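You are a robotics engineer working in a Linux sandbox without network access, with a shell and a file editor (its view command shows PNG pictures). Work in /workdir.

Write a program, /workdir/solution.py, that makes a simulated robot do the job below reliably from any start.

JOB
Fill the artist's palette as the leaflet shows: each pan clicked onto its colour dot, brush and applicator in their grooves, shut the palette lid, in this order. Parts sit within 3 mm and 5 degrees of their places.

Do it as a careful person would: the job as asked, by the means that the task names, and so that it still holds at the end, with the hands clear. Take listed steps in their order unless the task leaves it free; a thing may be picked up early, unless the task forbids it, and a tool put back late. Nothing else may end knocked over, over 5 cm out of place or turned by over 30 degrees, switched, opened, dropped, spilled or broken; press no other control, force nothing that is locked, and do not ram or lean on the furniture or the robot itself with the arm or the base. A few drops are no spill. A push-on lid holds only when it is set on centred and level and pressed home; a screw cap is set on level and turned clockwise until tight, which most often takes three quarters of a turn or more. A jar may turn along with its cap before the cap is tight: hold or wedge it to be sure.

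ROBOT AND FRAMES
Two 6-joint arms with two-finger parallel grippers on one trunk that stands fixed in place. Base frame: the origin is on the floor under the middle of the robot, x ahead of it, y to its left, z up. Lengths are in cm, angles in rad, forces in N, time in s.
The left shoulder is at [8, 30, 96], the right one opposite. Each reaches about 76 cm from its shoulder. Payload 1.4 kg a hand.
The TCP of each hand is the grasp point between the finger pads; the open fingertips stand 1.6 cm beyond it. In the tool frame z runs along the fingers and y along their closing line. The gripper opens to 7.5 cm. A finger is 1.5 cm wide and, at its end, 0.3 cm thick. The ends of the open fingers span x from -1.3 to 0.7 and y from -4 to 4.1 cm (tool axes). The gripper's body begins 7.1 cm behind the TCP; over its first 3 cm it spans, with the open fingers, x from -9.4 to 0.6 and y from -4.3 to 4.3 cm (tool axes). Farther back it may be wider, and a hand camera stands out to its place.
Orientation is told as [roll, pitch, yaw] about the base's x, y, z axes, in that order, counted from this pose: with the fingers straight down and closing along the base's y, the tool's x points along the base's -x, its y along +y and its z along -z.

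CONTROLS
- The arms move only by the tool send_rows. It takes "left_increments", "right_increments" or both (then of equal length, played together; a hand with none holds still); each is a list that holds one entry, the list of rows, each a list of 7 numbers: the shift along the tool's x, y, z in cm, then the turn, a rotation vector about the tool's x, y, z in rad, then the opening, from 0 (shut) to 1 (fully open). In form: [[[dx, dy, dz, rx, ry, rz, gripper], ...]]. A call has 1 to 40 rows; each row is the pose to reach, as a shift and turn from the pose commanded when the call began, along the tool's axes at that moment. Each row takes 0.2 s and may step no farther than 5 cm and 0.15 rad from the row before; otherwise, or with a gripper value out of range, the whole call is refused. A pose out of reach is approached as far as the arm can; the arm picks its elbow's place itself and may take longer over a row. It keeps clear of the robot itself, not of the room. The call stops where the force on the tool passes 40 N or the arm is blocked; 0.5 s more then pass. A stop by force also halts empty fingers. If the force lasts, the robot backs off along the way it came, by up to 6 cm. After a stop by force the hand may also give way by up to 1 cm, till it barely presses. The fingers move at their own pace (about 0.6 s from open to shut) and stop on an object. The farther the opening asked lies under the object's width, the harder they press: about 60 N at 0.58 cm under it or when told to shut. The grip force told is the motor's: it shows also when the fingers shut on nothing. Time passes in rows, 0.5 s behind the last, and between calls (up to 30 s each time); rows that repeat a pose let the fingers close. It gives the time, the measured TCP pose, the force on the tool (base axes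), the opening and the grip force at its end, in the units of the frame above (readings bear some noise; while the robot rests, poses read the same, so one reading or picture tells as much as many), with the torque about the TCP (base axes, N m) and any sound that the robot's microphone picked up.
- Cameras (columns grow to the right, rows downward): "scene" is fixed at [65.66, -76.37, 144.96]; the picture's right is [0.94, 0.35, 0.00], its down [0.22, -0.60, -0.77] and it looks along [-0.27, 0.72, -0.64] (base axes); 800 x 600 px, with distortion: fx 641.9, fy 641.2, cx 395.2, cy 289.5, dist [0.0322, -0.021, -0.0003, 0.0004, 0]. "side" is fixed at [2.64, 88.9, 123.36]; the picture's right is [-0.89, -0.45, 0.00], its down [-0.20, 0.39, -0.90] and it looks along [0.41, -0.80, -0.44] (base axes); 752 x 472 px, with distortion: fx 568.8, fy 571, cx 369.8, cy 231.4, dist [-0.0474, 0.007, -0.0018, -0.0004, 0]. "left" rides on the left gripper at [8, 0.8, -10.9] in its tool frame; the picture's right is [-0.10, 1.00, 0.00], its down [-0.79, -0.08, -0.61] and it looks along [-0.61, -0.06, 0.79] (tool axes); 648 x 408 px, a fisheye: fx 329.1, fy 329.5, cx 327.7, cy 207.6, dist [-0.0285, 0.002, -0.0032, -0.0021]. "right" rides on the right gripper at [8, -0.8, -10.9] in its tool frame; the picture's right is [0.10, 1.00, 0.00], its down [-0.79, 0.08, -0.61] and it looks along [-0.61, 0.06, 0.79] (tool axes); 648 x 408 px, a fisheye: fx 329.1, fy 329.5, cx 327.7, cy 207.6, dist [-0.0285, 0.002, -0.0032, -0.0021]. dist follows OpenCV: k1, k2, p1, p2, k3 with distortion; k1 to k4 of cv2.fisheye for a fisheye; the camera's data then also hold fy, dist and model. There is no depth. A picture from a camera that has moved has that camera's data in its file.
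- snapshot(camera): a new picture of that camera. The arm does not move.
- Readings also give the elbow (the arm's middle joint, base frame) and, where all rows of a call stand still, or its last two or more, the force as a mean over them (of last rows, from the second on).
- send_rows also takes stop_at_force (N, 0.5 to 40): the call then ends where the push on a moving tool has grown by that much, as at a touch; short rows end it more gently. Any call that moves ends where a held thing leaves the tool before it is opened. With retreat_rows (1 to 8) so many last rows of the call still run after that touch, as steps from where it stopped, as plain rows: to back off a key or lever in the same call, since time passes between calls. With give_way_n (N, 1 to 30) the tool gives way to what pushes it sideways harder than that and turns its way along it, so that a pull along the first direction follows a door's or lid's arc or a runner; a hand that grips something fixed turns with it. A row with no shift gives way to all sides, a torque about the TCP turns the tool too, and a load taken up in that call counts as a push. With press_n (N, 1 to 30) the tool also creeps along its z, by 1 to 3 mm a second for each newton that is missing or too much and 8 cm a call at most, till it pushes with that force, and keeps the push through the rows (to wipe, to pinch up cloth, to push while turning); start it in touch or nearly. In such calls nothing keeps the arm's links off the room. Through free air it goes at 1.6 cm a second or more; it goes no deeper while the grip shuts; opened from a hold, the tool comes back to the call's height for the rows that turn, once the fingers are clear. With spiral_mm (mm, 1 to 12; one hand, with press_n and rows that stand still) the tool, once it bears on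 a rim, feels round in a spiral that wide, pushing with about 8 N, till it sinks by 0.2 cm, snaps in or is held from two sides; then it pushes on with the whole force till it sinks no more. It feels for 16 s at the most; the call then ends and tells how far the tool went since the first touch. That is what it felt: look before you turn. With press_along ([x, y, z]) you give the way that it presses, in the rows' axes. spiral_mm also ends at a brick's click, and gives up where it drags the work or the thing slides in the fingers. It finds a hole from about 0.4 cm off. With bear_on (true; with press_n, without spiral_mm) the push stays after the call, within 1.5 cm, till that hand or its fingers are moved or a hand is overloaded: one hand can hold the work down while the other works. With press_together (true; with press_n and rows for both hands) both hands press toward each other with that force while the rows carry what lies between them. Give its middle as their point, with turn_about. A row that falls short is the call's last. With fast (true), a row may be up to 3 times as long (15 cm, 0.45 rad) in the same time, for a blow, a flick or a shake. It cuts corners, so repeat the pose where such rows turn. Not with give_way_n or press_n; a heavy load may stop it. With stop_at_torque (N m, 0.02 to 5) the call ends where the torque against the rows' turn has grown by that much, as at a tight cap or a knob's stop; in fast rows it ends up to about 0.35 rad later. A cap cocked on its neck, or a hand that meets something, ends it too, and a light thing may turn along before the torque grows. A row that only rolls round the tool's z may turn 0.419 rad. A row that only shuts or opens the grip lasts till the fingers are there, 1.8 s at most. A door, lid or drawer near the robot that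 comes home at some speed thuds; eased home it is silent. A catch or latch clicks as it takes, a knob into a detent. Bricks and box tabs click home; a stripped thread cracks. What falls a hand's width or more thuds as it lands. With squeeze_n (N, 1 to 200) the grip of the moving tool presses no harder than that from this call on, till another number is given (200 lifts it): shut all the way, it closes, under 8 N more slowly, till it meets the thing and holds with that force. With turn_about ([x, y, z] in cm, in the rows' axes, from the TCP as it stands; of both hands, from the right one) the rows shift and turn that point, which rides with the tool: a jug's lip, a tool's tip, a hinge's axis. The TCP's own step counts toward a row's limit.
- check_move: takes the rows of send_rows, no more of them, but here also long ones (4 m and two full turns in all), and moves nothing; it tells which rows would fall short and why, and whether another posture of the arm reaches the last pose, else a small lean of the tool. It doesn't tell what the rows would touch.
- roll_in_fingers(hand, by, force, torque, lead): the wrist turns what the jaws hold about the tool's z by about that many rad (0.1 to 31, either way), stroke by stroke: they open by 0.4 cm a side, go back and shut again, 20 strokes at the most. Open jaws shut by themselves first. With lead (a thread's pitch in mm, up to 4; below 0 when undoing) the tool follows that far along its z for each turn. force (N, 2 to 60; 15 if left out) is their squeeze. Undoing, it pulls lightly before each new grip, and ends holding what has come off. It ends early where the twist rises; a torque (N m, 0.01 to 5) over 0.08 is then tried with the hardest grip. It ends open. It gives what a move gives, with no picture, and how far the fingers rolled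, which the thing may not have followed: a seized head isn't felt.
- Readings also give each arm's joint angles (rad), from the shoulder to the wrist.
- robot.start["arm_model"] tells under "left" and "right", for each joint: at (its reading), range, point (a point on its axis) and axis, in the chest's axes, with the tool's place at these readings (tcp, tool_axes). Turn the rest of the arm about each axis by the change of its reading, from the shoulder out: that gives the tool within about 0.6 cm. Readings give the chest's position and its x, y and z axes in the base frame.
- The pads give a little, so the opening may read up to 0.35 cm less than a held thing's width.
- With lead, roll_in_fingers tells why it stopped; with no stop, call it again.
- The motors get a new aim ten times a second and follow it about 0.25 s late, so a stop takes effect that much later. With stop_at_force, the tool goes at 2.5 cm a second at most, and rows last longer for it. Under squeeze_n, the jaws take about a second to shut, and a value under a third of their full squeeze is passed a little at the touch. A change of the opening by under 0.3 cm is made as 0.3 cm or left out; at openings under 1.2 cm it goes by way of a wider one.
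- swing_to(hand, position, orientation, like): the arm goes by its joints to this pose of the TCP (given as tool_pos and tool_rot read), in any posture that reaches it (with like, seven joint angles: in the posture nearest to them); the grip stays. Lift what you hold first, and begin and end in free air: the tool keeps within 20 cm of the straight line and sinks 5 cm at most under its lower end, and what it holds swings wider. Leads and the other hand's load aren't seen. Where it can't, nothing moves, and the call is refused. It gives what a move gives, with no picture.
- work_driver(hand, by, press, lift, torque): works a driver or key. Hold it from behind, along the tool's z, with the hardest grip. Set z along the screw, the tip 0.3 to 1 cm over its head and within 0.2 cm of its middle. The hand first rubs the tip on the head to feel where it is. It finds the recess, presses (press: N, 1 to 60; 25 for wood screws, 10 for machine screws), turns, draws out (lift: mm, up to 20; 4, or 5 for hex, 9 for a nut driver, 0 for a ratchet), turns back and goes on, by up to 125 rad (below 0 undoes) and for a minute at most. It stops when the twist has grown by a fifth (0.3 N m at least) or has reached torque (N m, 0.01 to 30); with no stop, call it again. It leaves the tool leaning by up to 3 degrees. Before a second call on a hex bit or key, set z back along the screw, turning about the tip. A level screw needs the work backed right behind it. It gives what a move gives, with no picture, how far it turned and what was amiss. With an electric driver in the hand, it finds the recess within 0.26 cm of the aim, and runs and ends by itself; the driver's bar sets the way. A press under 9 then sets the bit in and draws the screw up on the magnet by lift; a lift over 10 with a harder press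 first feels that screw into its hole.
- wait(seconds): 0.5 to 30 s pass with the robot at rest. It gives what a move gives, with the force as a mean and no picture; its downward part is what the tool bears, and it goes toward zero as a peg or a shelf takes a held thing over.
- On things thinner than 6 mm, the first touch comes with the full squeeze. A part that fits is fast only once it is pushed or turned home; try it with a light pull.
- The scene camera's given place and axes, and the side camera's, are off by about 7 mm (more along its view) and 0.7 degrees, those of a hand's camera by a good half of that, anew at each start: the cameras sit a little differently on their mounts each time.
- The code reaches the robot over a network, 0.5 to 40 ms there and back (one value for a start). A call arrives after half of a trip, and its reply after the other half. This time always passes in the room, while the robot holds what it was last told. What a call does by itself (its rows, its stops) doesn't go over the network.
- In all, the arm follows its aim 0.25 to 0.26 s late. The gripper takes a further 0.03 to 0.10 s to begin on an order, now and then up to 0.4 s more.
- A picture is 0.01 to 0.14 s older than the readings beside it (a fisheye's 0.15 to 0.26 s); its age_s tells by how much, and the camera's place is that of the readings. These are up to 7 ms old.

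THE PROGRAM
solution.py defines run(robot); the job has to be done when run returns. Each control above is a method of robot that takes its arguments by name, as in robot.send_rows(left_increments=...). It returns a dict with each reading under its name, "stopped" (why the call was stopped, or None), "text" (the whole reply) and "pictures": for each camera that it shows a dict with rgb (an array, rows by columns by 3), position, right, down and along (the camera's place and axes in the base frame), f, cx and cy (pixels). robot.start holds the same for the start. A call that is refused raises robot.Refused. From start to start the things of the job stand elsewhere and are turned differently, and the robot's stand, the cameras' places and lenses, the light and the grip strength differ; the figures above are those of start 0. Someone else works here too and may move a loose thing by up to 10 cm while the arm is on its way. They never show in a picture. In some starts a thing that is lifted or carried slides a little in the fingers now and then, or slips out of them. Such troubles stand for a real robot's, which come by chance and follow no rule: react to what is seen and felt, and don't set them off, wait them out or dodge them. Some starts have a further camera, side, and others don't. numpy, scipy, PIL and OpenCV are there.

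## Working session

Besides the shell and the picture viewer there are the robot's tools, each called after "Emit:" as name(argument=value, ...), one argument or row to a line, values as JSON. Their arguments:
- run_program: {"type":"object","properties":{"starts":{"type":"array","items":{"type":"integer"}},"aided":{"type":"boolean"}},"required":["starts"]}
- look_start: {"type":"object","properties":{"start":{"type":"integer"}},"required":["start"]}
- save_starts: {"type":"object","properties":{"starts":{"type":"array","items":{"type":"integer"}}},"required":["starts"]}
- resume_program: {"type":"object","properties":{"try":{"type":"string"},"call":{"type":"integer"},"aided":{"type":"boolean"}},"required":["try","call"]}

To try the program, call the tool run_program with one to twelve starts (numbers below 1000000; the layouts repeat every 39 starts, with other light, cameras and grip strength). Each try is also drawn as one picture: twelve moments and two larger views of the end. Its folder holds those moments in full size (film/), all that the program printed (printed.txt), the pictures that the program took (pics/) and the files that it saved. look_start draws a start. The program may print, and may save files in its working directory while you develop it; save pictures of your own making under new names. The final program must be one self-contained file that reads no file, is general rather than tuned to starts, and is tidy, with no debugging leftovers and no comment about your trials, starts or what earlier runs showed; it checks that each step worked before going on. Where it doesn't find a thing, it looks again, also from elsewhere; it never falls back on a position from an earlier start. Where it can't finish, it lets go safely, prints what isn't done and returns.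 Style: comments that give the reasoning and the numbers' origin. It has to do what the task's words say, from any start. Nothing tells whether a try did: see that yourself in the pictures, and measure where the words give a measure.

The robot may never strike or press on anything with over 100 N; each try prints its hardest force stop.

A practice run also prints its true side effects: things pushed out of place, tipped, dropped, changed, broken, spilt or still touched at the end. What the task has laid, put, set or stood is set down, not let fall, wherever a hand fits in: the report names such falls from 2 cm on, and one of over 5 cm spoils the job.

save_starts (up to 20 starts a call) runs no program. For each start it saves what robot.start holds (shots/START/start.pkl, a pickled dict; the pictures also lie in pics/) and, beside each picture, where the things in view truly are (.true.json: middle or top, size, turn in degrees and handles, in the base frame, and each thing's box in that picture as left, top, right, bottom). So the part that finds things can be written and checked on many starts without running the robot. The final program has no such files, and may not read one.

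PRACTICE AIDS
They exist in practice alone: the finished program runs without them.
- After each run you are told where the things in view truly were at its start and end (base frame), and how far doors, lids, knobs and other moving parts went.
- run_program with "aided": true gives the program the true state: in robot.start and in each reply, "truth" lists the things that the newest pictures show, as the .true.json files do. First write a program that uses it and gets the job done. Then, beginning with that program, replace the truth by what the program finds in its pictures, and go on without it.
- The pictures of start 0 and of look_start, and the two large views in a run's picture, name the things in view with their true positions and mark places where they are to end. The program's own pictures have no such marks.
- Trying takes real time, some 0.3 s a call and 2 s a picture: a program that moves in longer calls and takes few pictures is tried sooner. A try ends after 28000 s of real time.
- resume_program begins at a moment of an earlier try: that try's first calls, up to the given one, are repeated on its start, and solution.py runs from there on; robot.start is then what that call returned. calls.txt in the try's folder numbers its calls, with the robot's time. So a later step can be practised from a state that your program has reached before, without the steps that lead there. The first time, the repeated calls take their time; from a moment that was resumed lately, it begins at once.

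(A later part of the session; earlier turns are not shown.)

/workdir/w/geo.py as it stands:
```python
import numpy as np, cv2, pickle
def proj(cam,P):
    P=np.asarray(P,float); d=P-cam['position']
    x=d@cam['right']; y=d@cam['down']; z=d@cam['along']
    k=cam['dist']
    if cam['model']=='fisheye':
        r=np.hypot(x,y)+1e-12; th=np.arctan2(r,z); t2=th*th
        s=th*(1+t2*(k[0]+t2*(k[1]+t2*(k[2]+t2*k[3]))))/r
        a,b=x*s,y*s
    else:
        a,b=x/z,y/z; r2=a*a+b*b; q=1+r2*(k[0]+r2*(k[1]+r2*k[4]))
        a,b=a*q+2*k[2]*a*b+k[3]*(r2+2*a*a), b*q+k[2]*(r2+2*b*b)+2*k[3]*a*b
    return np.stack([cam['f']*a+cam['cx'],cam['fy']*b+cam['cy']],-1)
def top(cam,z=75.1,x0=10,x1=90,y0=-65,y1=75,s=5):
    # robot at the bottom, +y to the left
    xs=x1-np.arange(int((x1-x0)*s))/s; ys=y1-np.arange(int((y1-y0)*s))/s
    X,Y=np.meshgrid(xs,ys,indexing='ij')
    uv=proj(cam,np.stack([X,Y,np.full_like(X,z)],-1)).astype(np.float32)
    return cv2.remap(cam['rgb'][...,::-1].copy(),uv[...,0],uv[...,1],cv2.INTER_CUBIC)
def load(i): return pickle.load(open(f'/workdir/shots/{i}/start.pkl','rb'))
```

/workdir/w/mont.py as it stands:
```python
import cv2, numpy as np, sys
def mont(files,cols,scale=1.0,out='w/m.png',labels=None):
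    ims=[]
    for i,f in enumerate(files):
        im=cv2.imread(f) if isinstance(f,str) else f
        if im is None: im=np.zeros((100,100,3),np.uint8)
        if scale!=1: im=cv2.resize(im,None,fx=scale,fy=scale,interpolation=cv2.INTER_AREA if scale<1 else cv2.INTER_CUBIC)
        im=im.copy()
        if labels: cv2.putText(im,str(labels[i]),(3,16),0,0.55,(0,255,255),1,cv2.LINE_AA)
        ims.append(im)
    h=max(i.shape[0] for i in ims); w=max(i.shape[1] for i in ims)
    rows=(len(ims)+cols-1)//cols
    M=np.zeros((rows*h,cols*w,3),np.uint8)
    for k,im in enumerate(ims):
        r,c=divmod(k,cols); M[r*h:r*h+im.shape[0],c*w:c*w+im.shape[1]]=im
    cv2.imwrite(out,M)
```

Emit:
run_program(
  starts=[0],
)

```text
start 0: the program ran to its end; ended at 44 s after 66 calls; force stops 0; side effects: none; picture: runs/003_start0/film.png
truly, at the start (base frame, cm): palette brush middle [47.9, 39.2, 74.6], turned 166.0 degrees; shadow applicator middle [25.7, 26.2, 74.5], turned -30.0 degrees; cream eye shadow pan middle [54.8, 21.8, 74.5], turned 30.0 degrees; beige eye shadow pan middle [44.7, -24.5, 74.5], turned -179.0 degrees; orange eye shadow pan middle [36.1, 46.2, 74.5], turned -142.0 degrees; brown eye shadow pan middle [44.2, -18.0, 74.5], turned -25.0 degrees; pink eye shadow pan middle [27.8, -4.7, 74.5], turned -124.0 degrees; red eye shadow pan middle [47.8, 31.6, 74.5], turned -156.0 degrees; purple eye shadow pan middle [35.1, -23.2, 74.5], turned 54.0 degrees; black eye shadow pan middle [44.2, 24.3, 74.5], turned 49.0 degrees; yellow eye shadow pan middle [38.2, -14.1, 74.5], turned -132.0 degrees; green eye shadow pan middle [34.6, 37.9, 74.5], turned -54.0 degrees; teal eye shadow pan middle [68.5, -14.7, 74.5], turned -40.0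 degrees; blue eye shadow pan middle [25.2, 18.4, 74.5], turned 97.0 degrees; pink blusher pan middle [42.5, -34.2, 74.5], turned 136.0 degrees; orange blusher pan middle [37.7, -41.5, 74.5], turned -16.0 degrees
truly, at the end (base frame, cm): palette brush middle [47.9, 39.2, 74.6], turned 166.0 degrees; shadow applicator middle [25.7, 26.2, 74.5], turned -30.0 degrees; cream eye shadow pan middle [54.8, 21.8, 74.5], turned 30.0 degrees; beige eye shadow pan middle [44.7, -24.5, 74.5], turned -179.0 degrees; orange eye shadow pan middle [36.1, 46.2, 74.5], turned -142.0 degrees; brown eye shadow pan middle [44.2, -18.0, 74.5], turned -25.0 degrees; pink eye shadow pan middle [27.8, -4.7, 74.5], turned -124.0 degrees; red eye shadow pan middle [47.8, 31.6, 74.5], turned -156.0 degrees; purple eye shadow pan middle [35.1, -23.2, 74.5], turned 54.0 degrees; black eye shadow pan middle [44.2, 24.3, 74.5], turned 49.0 degrees; yellow eye shadow pan middle [38.2, -14.1, 74.5], turned -132.0 degrees; green eye shadow pan middle [34.6, 37.9, 74.5], turned -54.0 degrees; teal eye shadow pan middle [68.5, -14.7, 74.5], turned -40.0 degrees; blue eye shadow pan middle [25.2, 18.4, 74.5], turned 97.0 degrees; pink blusher pan middle [42.5, -34.2, 74.5], turned 136.0 degrees; orange blusher pan middle [37.7, -41.5, 74.5], turned -16.0 degrees
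1 stop=None pics=[]
z+         t=35.5 cmd=[42.   0.  80.4] err=[0.11 0.04 0.13] rerr=[-0.2  0.1 -0.1] F=[-3.0, 1.8, -0.2] o=7.5 ff=0.1 stop=None pics=[]
z+         t=36.3 cmd=[42.   0.  80.5] err=[0.14 0.04 0.04] rerr=[-0.2  0.1  0.1] F=[-0.6, 0.2, 0.2] o=7.5 ff=0.0 stop=None pics=[]
z+         t=37.0 cmd=[42.   0.  80.6] err=[ 0.14  0.04 -0.06] rerr=[-0.2  0.1  0.1] F=[-0.4, 1.0, -0.3] o=7.5 ff=0.1 stop=None pics=[]
z-         t=37.7 cmd=[42.   0.  80.5] err=[0.14 0.04 0.04] rerr=[-0.2  0.1  0.1] F=[-0.4, 0.2, -0.3] o=7.5 ff=0.1 stop=None pics=[]
z-         t=38.5 cmd=[42.   0.  80.4] err=[0.17 0.03 0.12] rerr=[-0.2  0.1  0.1] F=[-2.0, 1.6, 0.5] o=7.5 ff=0.1 stop=None pics=[]
z-         t=39.2 cmd=[42.   0.  80.3] err=[0.17 0.01 0.22] rerr=[-0.2  0.1  0.1] F=[-0.2, 1.1, 0.0] o=7.5 ff=0.1 stop=None pics=[]
z-         t=39.9 cmd=[42.   0.  80.2] err=[ 0.17 -0.01  0.3 ] rerr=[-0.3 -0.   0.1] F=[-1.1, 0.3, -0.3] o=7.5 ff=0.0 stop=None pics=[]
z-         t=40.8 cmd=[42.   0.  80.1] err=[0.09 0.04 0.21] rerr=[-0.2  0.1 -0.1] F=[-1.8, 3.5, 0.4] o=7.5 ff=0.1 stop=None pics=[]
z-         t=41.5 cmd=[42.  0. 80.] err=[0.12 0.02 0.24] rerr=[-0.3 -0.   0.1] F=[0.7, -0.4, 1.0] o=7.5 ff=0.1 stop=None pics=[]
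wait       t=44.0 cmd=[42.  0. 80.] err=[0.11 0.03 0.23] rerr=[-0.2  0.1  0.1] F=[1.0, -0.9, 0.2] o=7.5 ff=0.1 stop=None pics=[]
clock: 44.0
left_tool_pos: [42.11, 0.03, 80.23]
left_tool_rot: [-0.002, -0.004, -1.569]
left_contact_force: [1.0, -0.9, 0.2]
left_mean force: [0.81, -0.74, 0.43]
left_torque: [0.0, 0.03, 0.03]
left_opening: 7.5
left_finger_force: 0.1
left_joint angles: [0.759, 1.059, 0.0, 0.937, 1.143, 1.567, -0.81]
left_elbow: [24.13, 12.81, 108.92]
right_tool_pos: [25.97, -46.1, 103.27]
right_tool_rot: [-0.012, -0.002, -0.002]
right_contact_force: [0.5, 0.3, -0.6]
right_mean force: [0.01, -0.22, -0.03]
right_torque: [0.0, 0.0, 0.0]
right_opening: 7.5
right_finger_force: 0.0
right_joint angles: [-0.579, 0.087, 0.0, 1.525, 1.522, 1.58, -0.578]
right_elbow: [9.6, -32.3, 122.28]
chest position: [-0.03, 0.01, 95.99]
chest axes: [[1.0, 0.0, 0.0], [0.0, 1.0, 0.0], [0.0, 0.0, 1.0]]
{'stopped': None, 'text': 'left hand would fall short: row 2, 3 (row 2: joint 4 at its end (1 is at the shoulder); short by 19.7 cm and 0.0 rad; no clear posture reaches the last pose from here)', 'left hand would fall short': 'row 2, 3 (row 2: joint 4 at its end (1 is at the shoulder); short by 19.7 cm and 0.0 rad; no clear posture reaches the last pose from here)', 'pictures': {}}
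```

```bash
cd /workdir; ls runs/003_start0 runs/003_start0/pics; head -c 9000 runs/003_start0/printed.txt; head -20 runs/003_start0/calls.txt
```

```text
runs/003_start0:
calls.txt
film
film.png
log.pkl
pics
printed.txt
solution.py

runs/003_start0/pics:
000_left.json
000_left.png
000_right.json
000_right.png
000_scene.json
000_scene.png
000_side.json
000_side.png
002_left.json
002_left.png
004_left.json
004_left.png
005_side.json
005_side.png
006_scene.json
006_scene.png
008_left.json
008_left.png
010_left.json
010_left.png
011_side.json
011_side.png
013_left.json
013_left.png
014_side.json
014_side.png
015_scene.json
015_scene.png
018_left.json
018_left.png
019_side.json
019_side.png
020_scene.json
020_scene.png
022_left.json
022_left.png
023_side.json
023_side.png
024_scene.json
024_scene.png
026_left.json
026_left.png
027_side.json
027_side.png
028_scene.json
028_scene.png
['Refused', '__class__', '__delattr__', '__dict__', '__dir__', '__doc__', '__eq__', '__firstlineno__', '__format__', '__ge__', '__getattr__', '__getattribute__', '__getstate__', '__gt__', '__hash__', '__init__', '__init_subclass__', '__le__', '__lt__', '__module__', '__ne__', '__new__', '__reduce__', '__reduce_ex__', '__repr__', '__setattr__', '__sizeof__', '__static_attributes__', '__str__', '__subclasshook__', '__weakref__', '_answer', '_n', 'start']
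go         t=1.6 cmd=[35. 15. 95.] err=[-0.1   0.07  0.11] rerr=[-0.1 -0.   0.1] F=[-4.4, 1.9, -1.9] o=7.5 ff=0.0 stop=None pics=[]
clock: 1.6
left_tool_pos: [34.9, 15.07, 95.11]
left_tool_rot: [-0.002, 0.0, 0.002]
left_contact_force: [-4.4, 1.9, -1.9]
left_torque: [0.02, -0.01, -0.05]
left_opening: 7.5
left_finger_force: 0.0
left_joint angles: [0.421, 0.361, 0.0, 1.513, 1.267, 1.569, 0.422]
left_elbow: [16.3, 25.4, 120.71]
right_tool_pos: [25.96, -46.09, 103.27]
right_tool_rot: [-0.012, -0.002, -0.002]
right_contact_force: [-0.1, -0.1, 0.5]
right_torque: [0.03, 0.01, 0.0]
right_opening: 7.5
right_finger_force: 0.0
right_joint angles: [-0.579, 0.086, 0.0, 1.525, 1.522, 1.58, -0.578]
right_elbow: [9.6, -32.3, 122.28]
left joints allow a turn about the tool's z of: [2.618, -1.571]
chest position: [-0.03, 0.01, 95.99]
chest axes: [[1.0, 0.0, 0.0], [0.0, 1.0, 0.0], [0.0, 0.0, 1.0]]
['stopped', 'text', 'clock', 'left_tool_pos', 'left_tool_rot', 'left_contact_force', 'left_torque', 'left_opening', 'left_finger_force', 'left_joint angles', 'left_elbow', 'right_tool_pos', 'right_tool_rot', 'right_contact_force', 'right_torque', 'right_opening', 'right_finger_force', 'right_joint angles', 'right_elbow', "left joints allow a turn about the tool's z of", 'chest position', 'chest axes', 'pictures']
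go         t=3.1 cmd=[38.  7. 85.] err=[0.05 0.09 0.28] rerr=[-0.3 -0.   0.1] F=[1.4, -0.8, 0.0] o=7.5 ff=0.0 stop=None pics=[]
go         t=4.2 cmd=[36.  7. 80.] err=[ 0.28 -0.14  0.39] rerr=[-0.5 -0.2  0.2] F=[-2.6, 1.2, 1.5] o=7.5 ff=0.0 stop=None pics=[]
go         t=5.9 cmd=[36.  7. 80.] err=[ 0.06 -0.12  0.26] rerr=[-0.4  0.   0. ] F=[0.2, 0.4, 0.1] o=2.67 ff=0.0 stop=None pics=[]
go         t=7.5 cmd=[36.  7. 80.] err=[ 0.01 -0.11  0.16] rerr=[-0.3  0.1  0. ] F=[-0.7, 0.4, -0.4] o=0.0 ff=46.5 stop=None pics=[]
go         t=8.9 cmd=[36.  7. 84.] err=[ 0.09  0.   -0.31] rerr=[-0.2  0.1  0.1] F=[0.6, 0.2, -0.6] o=7.5 ff=0.0 stop=None pics=[]
go         t=10.4 cmd=[42.  7. 84.] err=[-0.03 -0.02 -0.12] rerr=[-0.2  0.6  0.4] F=[0.6, -0.1, -0.7] o=7.5 ff=0.0 stop=None pics=[]
go         t=13.5 cmd=[42.  7. 84.] err=[-0.01  0.19  0.05] rerr=[-0.1 -0.   0.5] F=[-3.1, 2.5, -0.4] o=7.5 ff=0.0 stop=None pics=[]
go         t=14.7 cmd=[42.  0. 80.] err=[0.21 0.11 0.02] rerr=[-0.4 -0.1  0.1] F=[-6.5, 6.3, 0.5] o=7.5 ff=0.0 stop=None pics=[]
x+         t=15.6 cmd=[42.1  0.  80. ] err=[0.18 0.03 0.08] rerr=[-0.3 -0.1 -0.1] F=[-3.7, 3.3, -0.3] o=7.5 ff=0.1 stop=None pics=[]
x+         t=16.5 cmd=[42.2  0.  80. ] err=[ 0.2  -0.02  0.08] rerr=[-0.4 -0.1  0.1] F=[3.9, -4.5, -0.4] o=7.5 ff=0.1 stop=None pics=[]
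x+         t=17.3 cmd=[42.3  0.  80. ] err=[0.07 0.07 0.09] rerr=[-0.3 -0.   0.1] F=[-2.4, 1.7, 0.1] o=7.5 ff=0.2 stop=None pics=[]
x+         t=18.0 cmd=[42.4  0.  80. ] err=[ 0.14 -0.02  0.13] rerr=[-0.3 -0.   0.1] F=[-4.4, 4.6, -0.3] o=7.5 ff=0.1 stop=None pics=[]
x+         t=18.7 cmd=[42.5  0.  80. ] err=[ 0.05 -0.04  0.15] rerr=[-0.3 -0.1  0.1] F=[-2.0, 2.6, 0.4] o=7.5 ff=0.1 stop=None pics=[]
x+         t=19.4 cmd=[42.6  0.  80. ] err=[ 0.06 -0.09  0.12] rerr=[-0.3 -0.1  0.2] F=[-2.5, 2.1, 0.4] o=7.5 ff=0.0 stop=None pics=[]
x-         t=20.2 cmd=[42.5  0.  80. ] err=[ 0.17 -0.09  0.13] rerr=[-0.3 -0.1  0.2] F=[-2.8, 2.6, 0.0] o=7.5 ff=0.1 stop=None pics=[]
x-         t=20.9 cmd=[42.4  0.  80. ] err=[ 0.25 -0.22  0.16] rerr=[-0.5 -0.2  0.1] F=[6.8, -4.9, 0.0] o=7.5 ff=0.1 stop=None pics=[]
x-         t=21.7 cmd=[42.3  0.  80. ] err=[-0.    0.14 -0.34] rerr=[0.2 0.5 0.1] F=[2.8, -2.1, -0.3] o=7.5 ff=0.1 stop=None pics=[]
x-         t=22.4 cmd=[42.2  0.  80. ] err=[-0.06  0.15 -0.34] rerr=[ 0.3  0.6 -0.1] F=[-4.9, 4.3, -0.2] o=7.5 ff=0.1 stop=None pics=[]
x-         t=23.1 cmd=[42.1  0.  80. ] err=[ 0.06  0.1  -0.33] rerr=[ 0.2  0.5 -0.1] F=[2.3, -2.1, -0.3] o=7.5 ff=0.0 stop=None pics=[]
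x-         t=23.9 cmd=[42.  0. 80.] err=[ 0.1   0.14 -0.27] rerr=[ 0.1  0.5 -0.1] F=[6.4, -7.1, -0.5] o=7.5 ff=0.0 stop=None pics=[]
y+         t=24.6 cmd=[42.   0.1 80. ] err=[ 0.02  0.12 -0.26] rerr=[ 0.1  0.5 -0.1] F=[7.2, -7.7, -0.8] o=7.5 ff=0.1 stop=None pics=[]
y+         t=25.3 cmd=[42.   0.2 80. ] err=[ 0.04  0.13 -0.28] rerr=[0.2 0.6 0.1] F=[4.6, -5.0, -0.5] o=7.5 ff=0.1 stop=None pics=[]
y+         t=26.0 cmd=[42.   0.3 80. ] err=[ 0.    0.03 -0.29] rerr=[0.2 0.5 0.1] F=[3.0, -2.8, 0.3] o=7.5 ff=0.1 stop=None pics=[]
y+         t=26.8 cmd=[42.   0.4 80. ] err=[-0.08 -0.06 -0.34] rerr=[ 0.2  0.5 -0.1] F=[2.6, -2.7, 0.8] o=7.5 ff=0.0 stop=None pics=[]
y+         t=27.5 cmd=[42.   0.5 80. ] err=[-0.03  0.01 -0.27] rerr=[0.2 0.5 0.2] F=[2.1, -2.1, -0.8] o=7.5 ff=0.0 stop=None pics=[]
y+         t=28.2 cmd=[42.   0.6 80. ] err=[-0.07 -0.02 -0.23] rerr=[0.2 0.5 0.2] F=[3.6, -3.0, -0.4] o=7.5 ff=0.1 stop=None pics=[]
y-         t=29.0 cmd=[42.   0.5 80. ] err=[-0.08  0.09 -0.24] rerr=[0.2 0.5 0.2] F=[1.7, -2.4, -0.6] o=7.5 ff=0.1 stop=None pics=[]
y-         t=29.7 cmd=[42.   0.4 80. ] err=[-0.11  0.18 -0.24] rerr=[0.2 0.6 0.2] F=[-0.4, 0.9, 0.2] o=7.5 ff=0.1 stop=None pics=[]
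y-         t=30.4 cmd=[42.   0.3 80. ] err=[ 0.02  0.08 -0.07] rerr=[-0.1  0.2  0.1] F=[-2.3, 1.7, -0.5] o=7.5 ff=0.1 stop=None pics=[]
y-         t=31.1 cmd=[42.   0.2 80. ] err=[-0.01  0.11 -0.01] rerr=[-0.1  0.2  0.1] F=[-5.6, 5.1, -0.4] o=7.5 ff=0.1 stop=None pics=[]
y-         t=31.9 cmd=[42.   0.1 80. ] err=[0.12 0.05 0.13] rerr=[-0.3 -0.   0.1] F=[-2.4, 2.0, 0.4] o=7.5 ff=0.1 stop=None pics=[]
y-         t=32.6 cmd=[42.  0. 80.] err=[0.23 0.01 0.26] rerr=[-0.4 -0.1 -0.1] F=[2.7, -3.1, -0.3] o=7.5 ff=0.0 stop=None pics=[]
z+         t=33.3 cmd=[42.   0.  80.1] err=[0.21 0.04 0.17] rerr=[-0.4 -0.1 -0.1] F=[0.5, 1.7, -0.3] o=7.5 ff=0.0 stop=None pics=[]
z+         t=34.1 cmd=[42.   0.  80.2] err=[0.21 0.04 0.06] rerr=[-0.4 -0.1 -0.1] F=[-1.1, 0.6, -0.1] o=7.5 ff=0.2 stop=None pics=[]
z+         t=34.8 cmd=[42.   0.  80.3] err=[0.18 0.12 0.07] rerr=[-0.2  0.1 -0.1] F=[-4.4, 3.8, 0.4] o=7.5 ff=0.1 stop=None pics=[]
z+         t=35.5 cmd=[42.   0.  80.4] err=[0.11 0.04 0.13] rerr=[-0.2  0.1 -0.1] F=[-3.0, 1.8, -0.2] o=7.5 ff=0.1 stop=None pics=[]
z+         t=36.3 cmd=[42.   0.  80.5] err=[0.14 0.04 0.04] rerr=[-0.2  0.1  0.1] F=[-0.6, 0.2, 0.2] o=7.5 ff=0.0 stop=None pics=[]
z+         t=37.0 cmd=[42.   0.  80.6] err=[ 0.14  0.04 -0.06] rerr=[-0.2  0.1  0.1] F=[-0.4, 1.0, -0.3] o=7.5 ff=0.1 stop=None pics=[]
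z-         t=37.7 cmd=[42.   0.  80.5] err=[0.14 0.04 0.04] rerr=[-0.2  0.1  0.1] F=[-0.4, 0.2, -0.3] o=7.5 ff=0.1 stop=None pics=[]
z-         t=38.5 cmd=[42.   0.  80.4] err=[0.17 0.03 0.12] rerr=[-0.2  0.1  0.1] F=[-2.0, 1.6, 0.5] o=7.5 ff=0.1 stop=None pics=[]
z-         t=39.2 cmd=[42.   0.  80.3] err=[0.17 0.01 0.22] rerr=[-0.2  0.1  0.1] F=[-0.2, 1.1, 0.0] o=7.5 ff=0.1 stop=None pics=[]
z-         t=39.9 cmd=[42.   0.  80.2] err=[ 0.17 -0.01  0.3 ] rerr=[-0.3 -0.   0.1] F=[-1.1, 0.3, -0.3] o=7.5 ff=0.0 stop=None pics=[]
z-         t=40.8 cmd=[42.   0.  80.1] err=[0.09 0.04 0.21] rerr=[-0.2  0.1 -0.1] F=[-1.8, 3.5, 0.4] o=7.5 ff=0.1 stop=None pics=[]
z-         t=41.5 cmd=[42.  0. 80.] err=[0.12 0.02 0.24] rerr=[-0.3 -0.   0.1] F=[0.7, -0.4, 1.0] o=7.5 ff=0.1 stop=None pics=[]
wait       t=44.0 cmd=[42.  0. 80.] err=[0.11 0.03 0.23] rerr=[-0.2  0.1  0.1] F=[1.0, -0.9, 0.2] o=7.5 ff=0.1 stop=None pics=[]
clock: 44.0
left_tool_pos: [42.11, 0.03, 80.23]
left_tool_rot: [-0.002, -0.004, -1.569]
left_contact_force: [1.0, -0.9, 0.2]
left_mean force: [0.81, -0.74, 0.43]
left_torque: [0.0, 0.03, 0.03]
left_opening: 7.5
left_finger_force: 0.1
left_joint angles: [0.759, 1.059, 0.0, 0.937, 1.143, 1.567, -0.81]
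left_elbow: [24.13, 12.81, 108.92]
right_tool_pos: [25.97, -46.1, 103.27]
right_tool_rot: [-0.012, -0.002, -0.002]
right_contact_force: [0.5, 0.3, -0.6]
right_mean force: [0.01, -0.22, -0.03]
right_torque: [0.0, 0.0, 0.0]
right_opening: 7.5
right_finger_force: 0.0
right_joint angles: [-0.579, 0.087, 0.0, 1.525, 1.522, 1.58, -0.578]
right_elbow: [9.6, -32.3, 122.28]
chest position: [-0.03, 0.01, 95.99]
chest axes: [[1.0, 0.0, 0.0], [0.0, 1.0, 0.0], [0.0, 0.0, 1.0]]
{'stopped': None, 'text': 'left hand would fall short: row 2, 3 (row 2: joint 4 at its end (1 is at the shoulder); short by 19.7 cm and 0.0 rad; no clear posture reaches the last pose from here)', 'left hand would fall short': 'row 2, 3 (row 2: joint 4 at its end (1 is at the shoulder); short by 19.7 cm and 0.0 rad; no clear posture reaches the last pose from here)', 'pictures': {}}
1 1.6 s send_rows
2 1.6 s snapshot
3 3.1 s send_rows
4 3.1 s snapshot
5 3.2 s snapshot
6 3.2 s snapshot
7 4.2 s send_rows
8 4.2 s snapshot
9 5.9 s send_rows
10 5.9 s snapshot
11 6.0 s snapshot
12 7.5 s send_rows
13 7.5 s snapshot
14 7.6 s snapshot
15 7.6 s snapshot
16 8.9 s send_rows
17 10.4 s send_rows
18 10.4 s snapshot
19 10.5 s snapshot
20 10.5 s snapshot
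```

```bash
cd /workdir; python3 -c "
import sys; sys.path.insert(0,'w')
from mont import *
d='runs/003_start0/pics/'
mont([d+f'{i:03d}_left.png' for i in (2,4,8,10,13,18,22,26)],3,1,'w/m0.png',(2,4,8,10,13,18,22,26))
mont([d+f'{i:03d}_side.png' for i in (11,14,19,23,27)]+[d+'020_scene.png',d+'024_scene.png',d+'028_scene.png',d+'015_scene.png'],3,0.85,'w/m1.png')
"
```

```text
(no output)
```

View /workdir/w/m0.png

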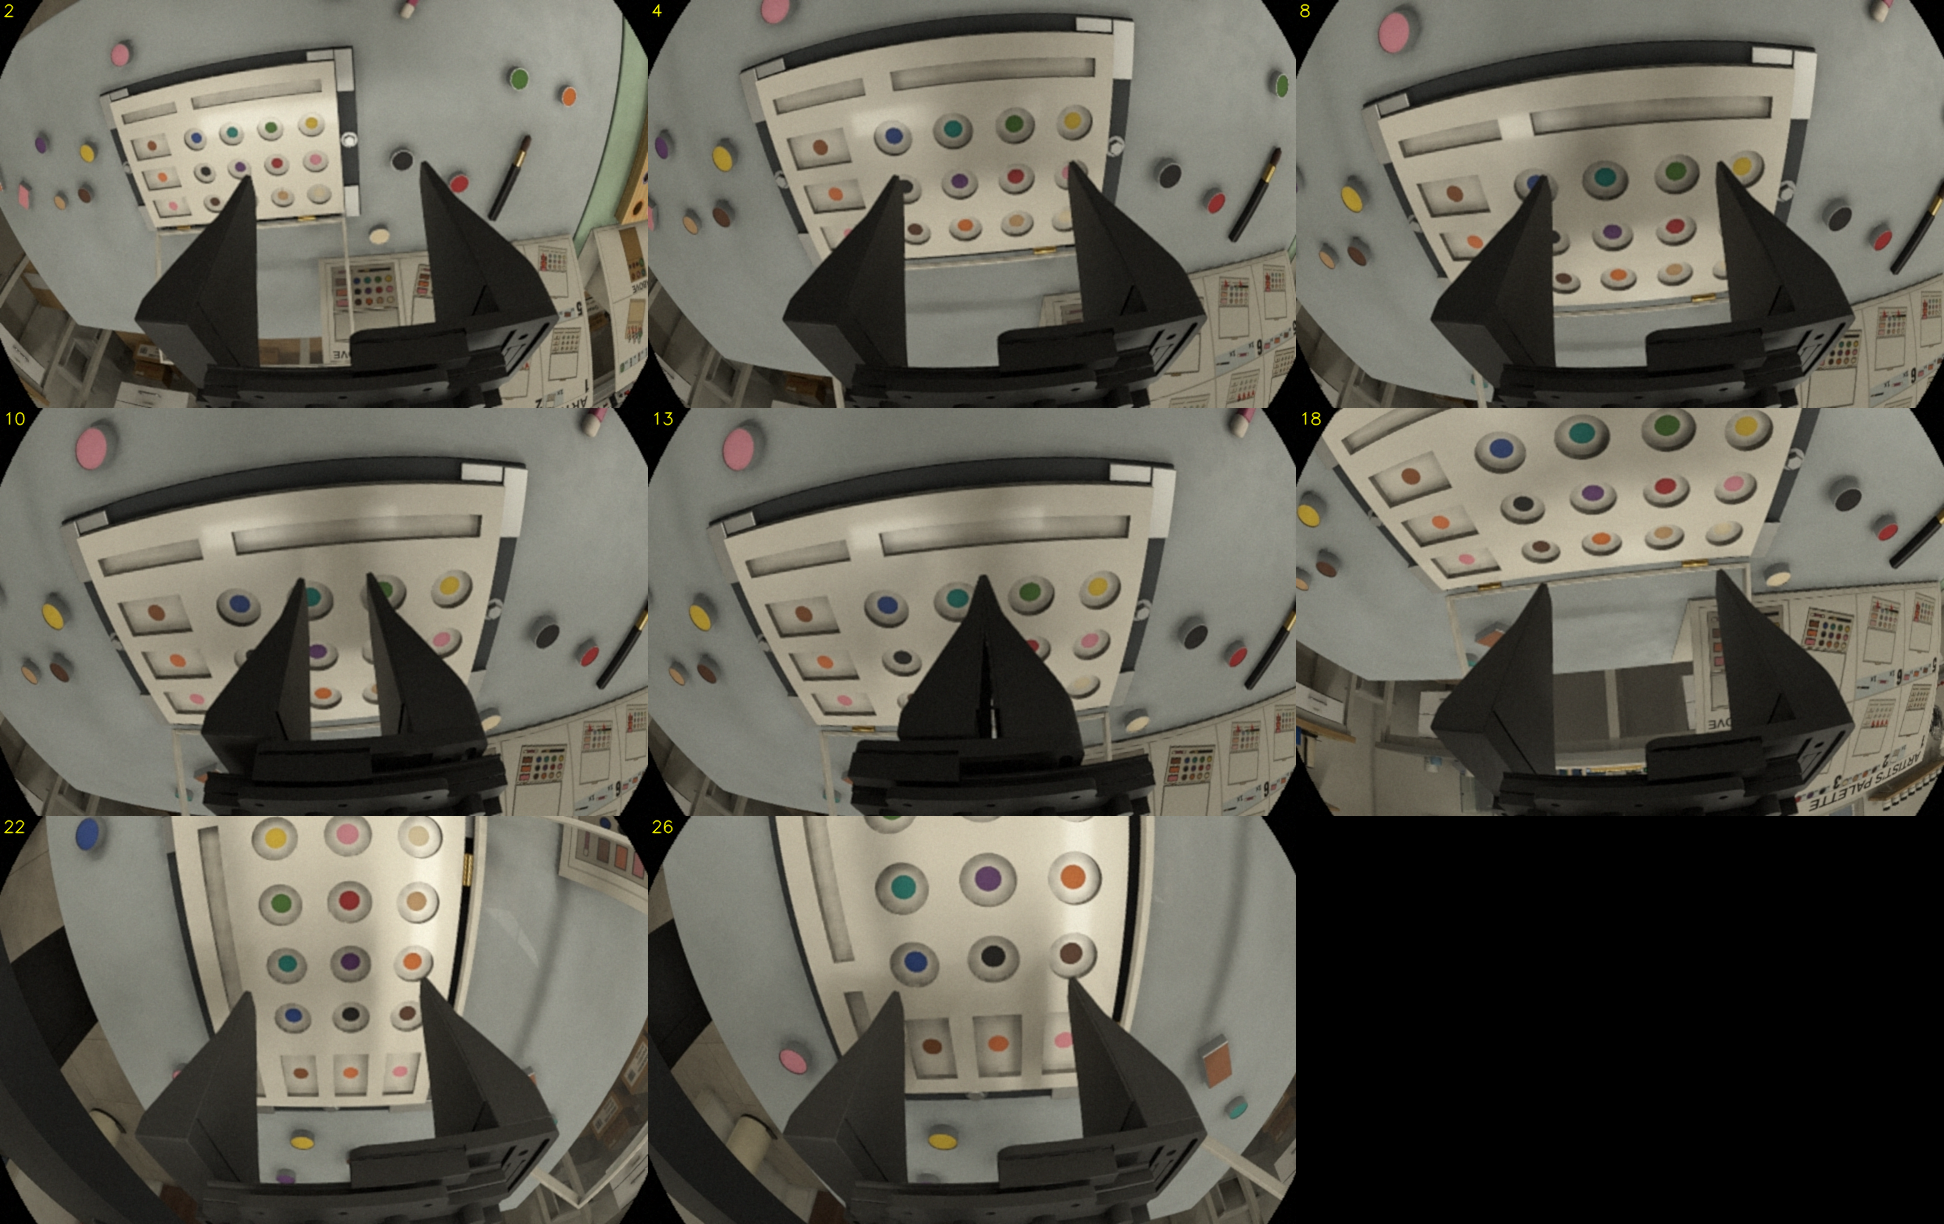

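View /workdir/w/m1.png

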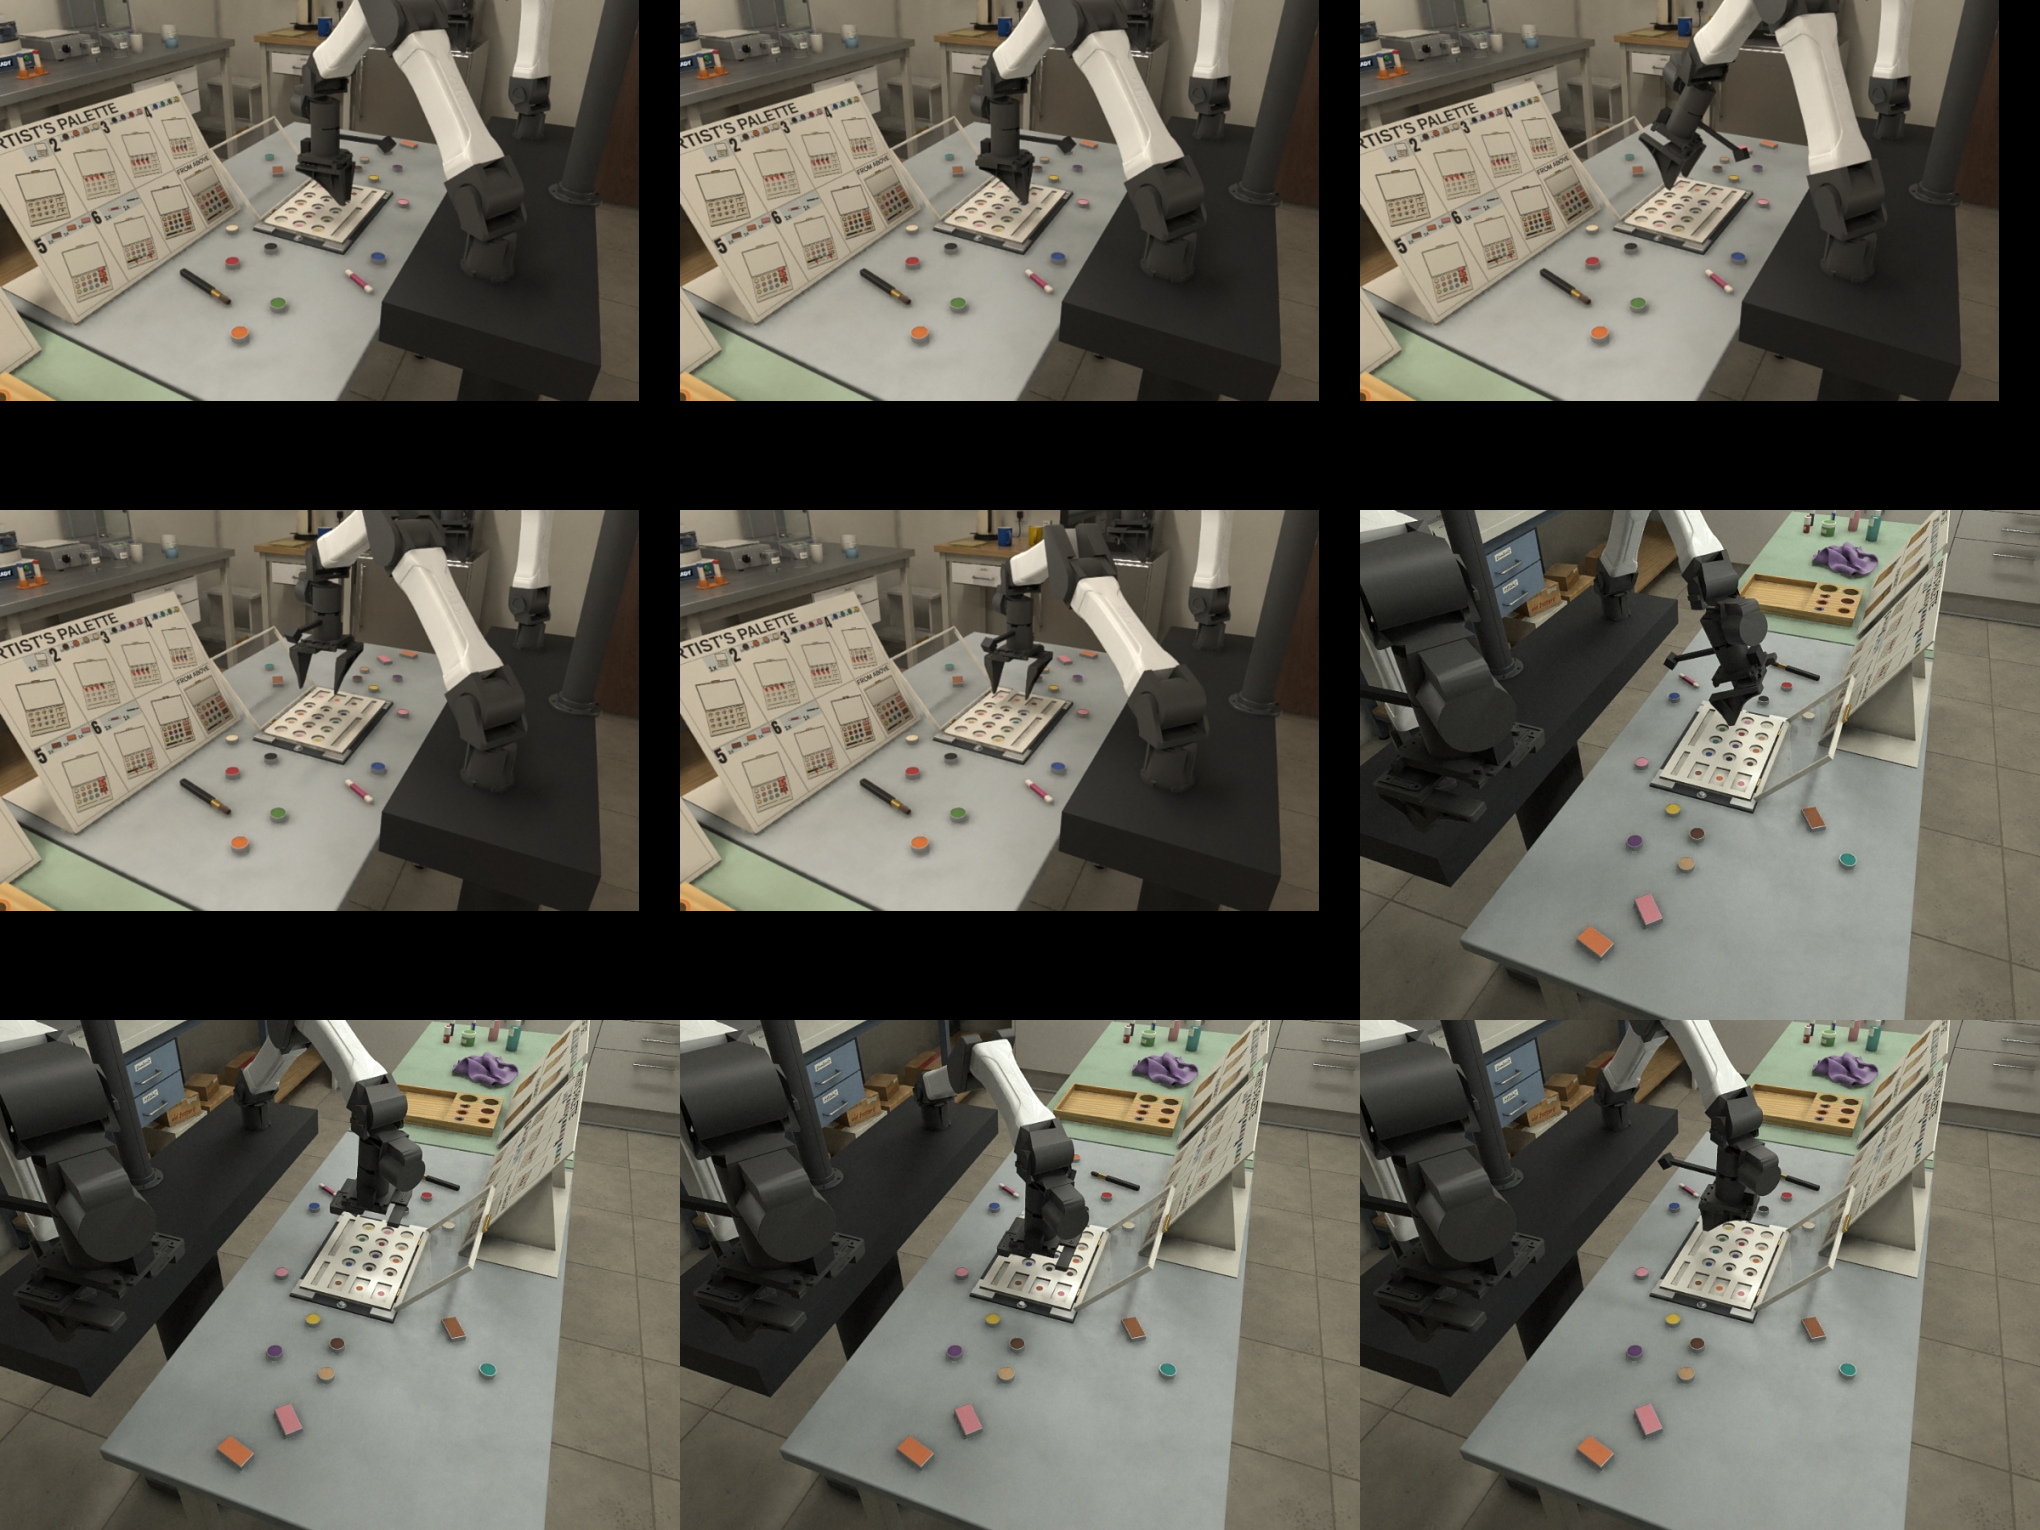

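```bash
cd /workdir; cat >> w/geo.py <<'E'
import json
def loadpic(path):
    j=json.load(open(path.replace('.png','.json')))
    c={k:(np.array(v) if isinstance(v,list) else v) for k,v in j.items()}
    c['rgb']=cv2.imread(path)[...,::-1].copy()
    return c
def ray(cam,uv):
    uv=np.asarray(uv,float); a=(uv[...,0]-cam['cx'])/cam['f']; b=(uv[...,1]-cam['cy'])/cam['fy']; k=cam['dist']
    if cam['model']=='fisheye':
        r=np.hypot(a,b)+1e-12; th=r.copy()
        for _ in range(12):
            t2=th*th; th=r/(1+t2*(k[0]+t2*(k[1]+t2*(k[2]+t2*k[3]))))
        x,y,z=a/r*np.sin(th),b/r*np.sin(th),np.cos(th)
    else:
        x,y=a.copy(),b.copy()
        for _ in range(10):
            r2=x*x+y*y; q=1+r2*(k[0]+r2*(k[1]+r2*k[4]))
            x,y=(a-2*k[2]*x*y-k[3]*(r2+2*x*x))/q,(b-k[2]*(r2+2*y*y)-2*k[3]*x*y)/q
        z=np.ones_like(x)
    d=x[...,None]*cam['right']+y[...,None]*cam['down']+z[...,None]*cam['along']
    return d/np.linalg.norm(d,axis=-1,keepdims=True)
def hit(cam,uv,z):
    d=ray(cam,uv); return cam['position']+d*((z-cam['position'][2])/d[...,2])[...,None]
E
python3 -c "
import sys; sys.path.insert(0,'w')
from mont import *; from geo import *
d='runs/003_start0/pics/'
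a=cv2.imread(d+'026_left.png'); b=cv2.imread(d+'008_left.png')
cv2.imwrite('w/c0.png',cv2.resize(a[0:330,100:540],None,fx=4,fy=4,interpolation=cv2.INTER_CUBIC))
cv2.imwrite('w/c1.png',cv2.resize(b[20:340,50:540],None,fx=4,fy=4,interpolation=cv2.INTER_CUBIC))
"
```

```text
(no output)
```

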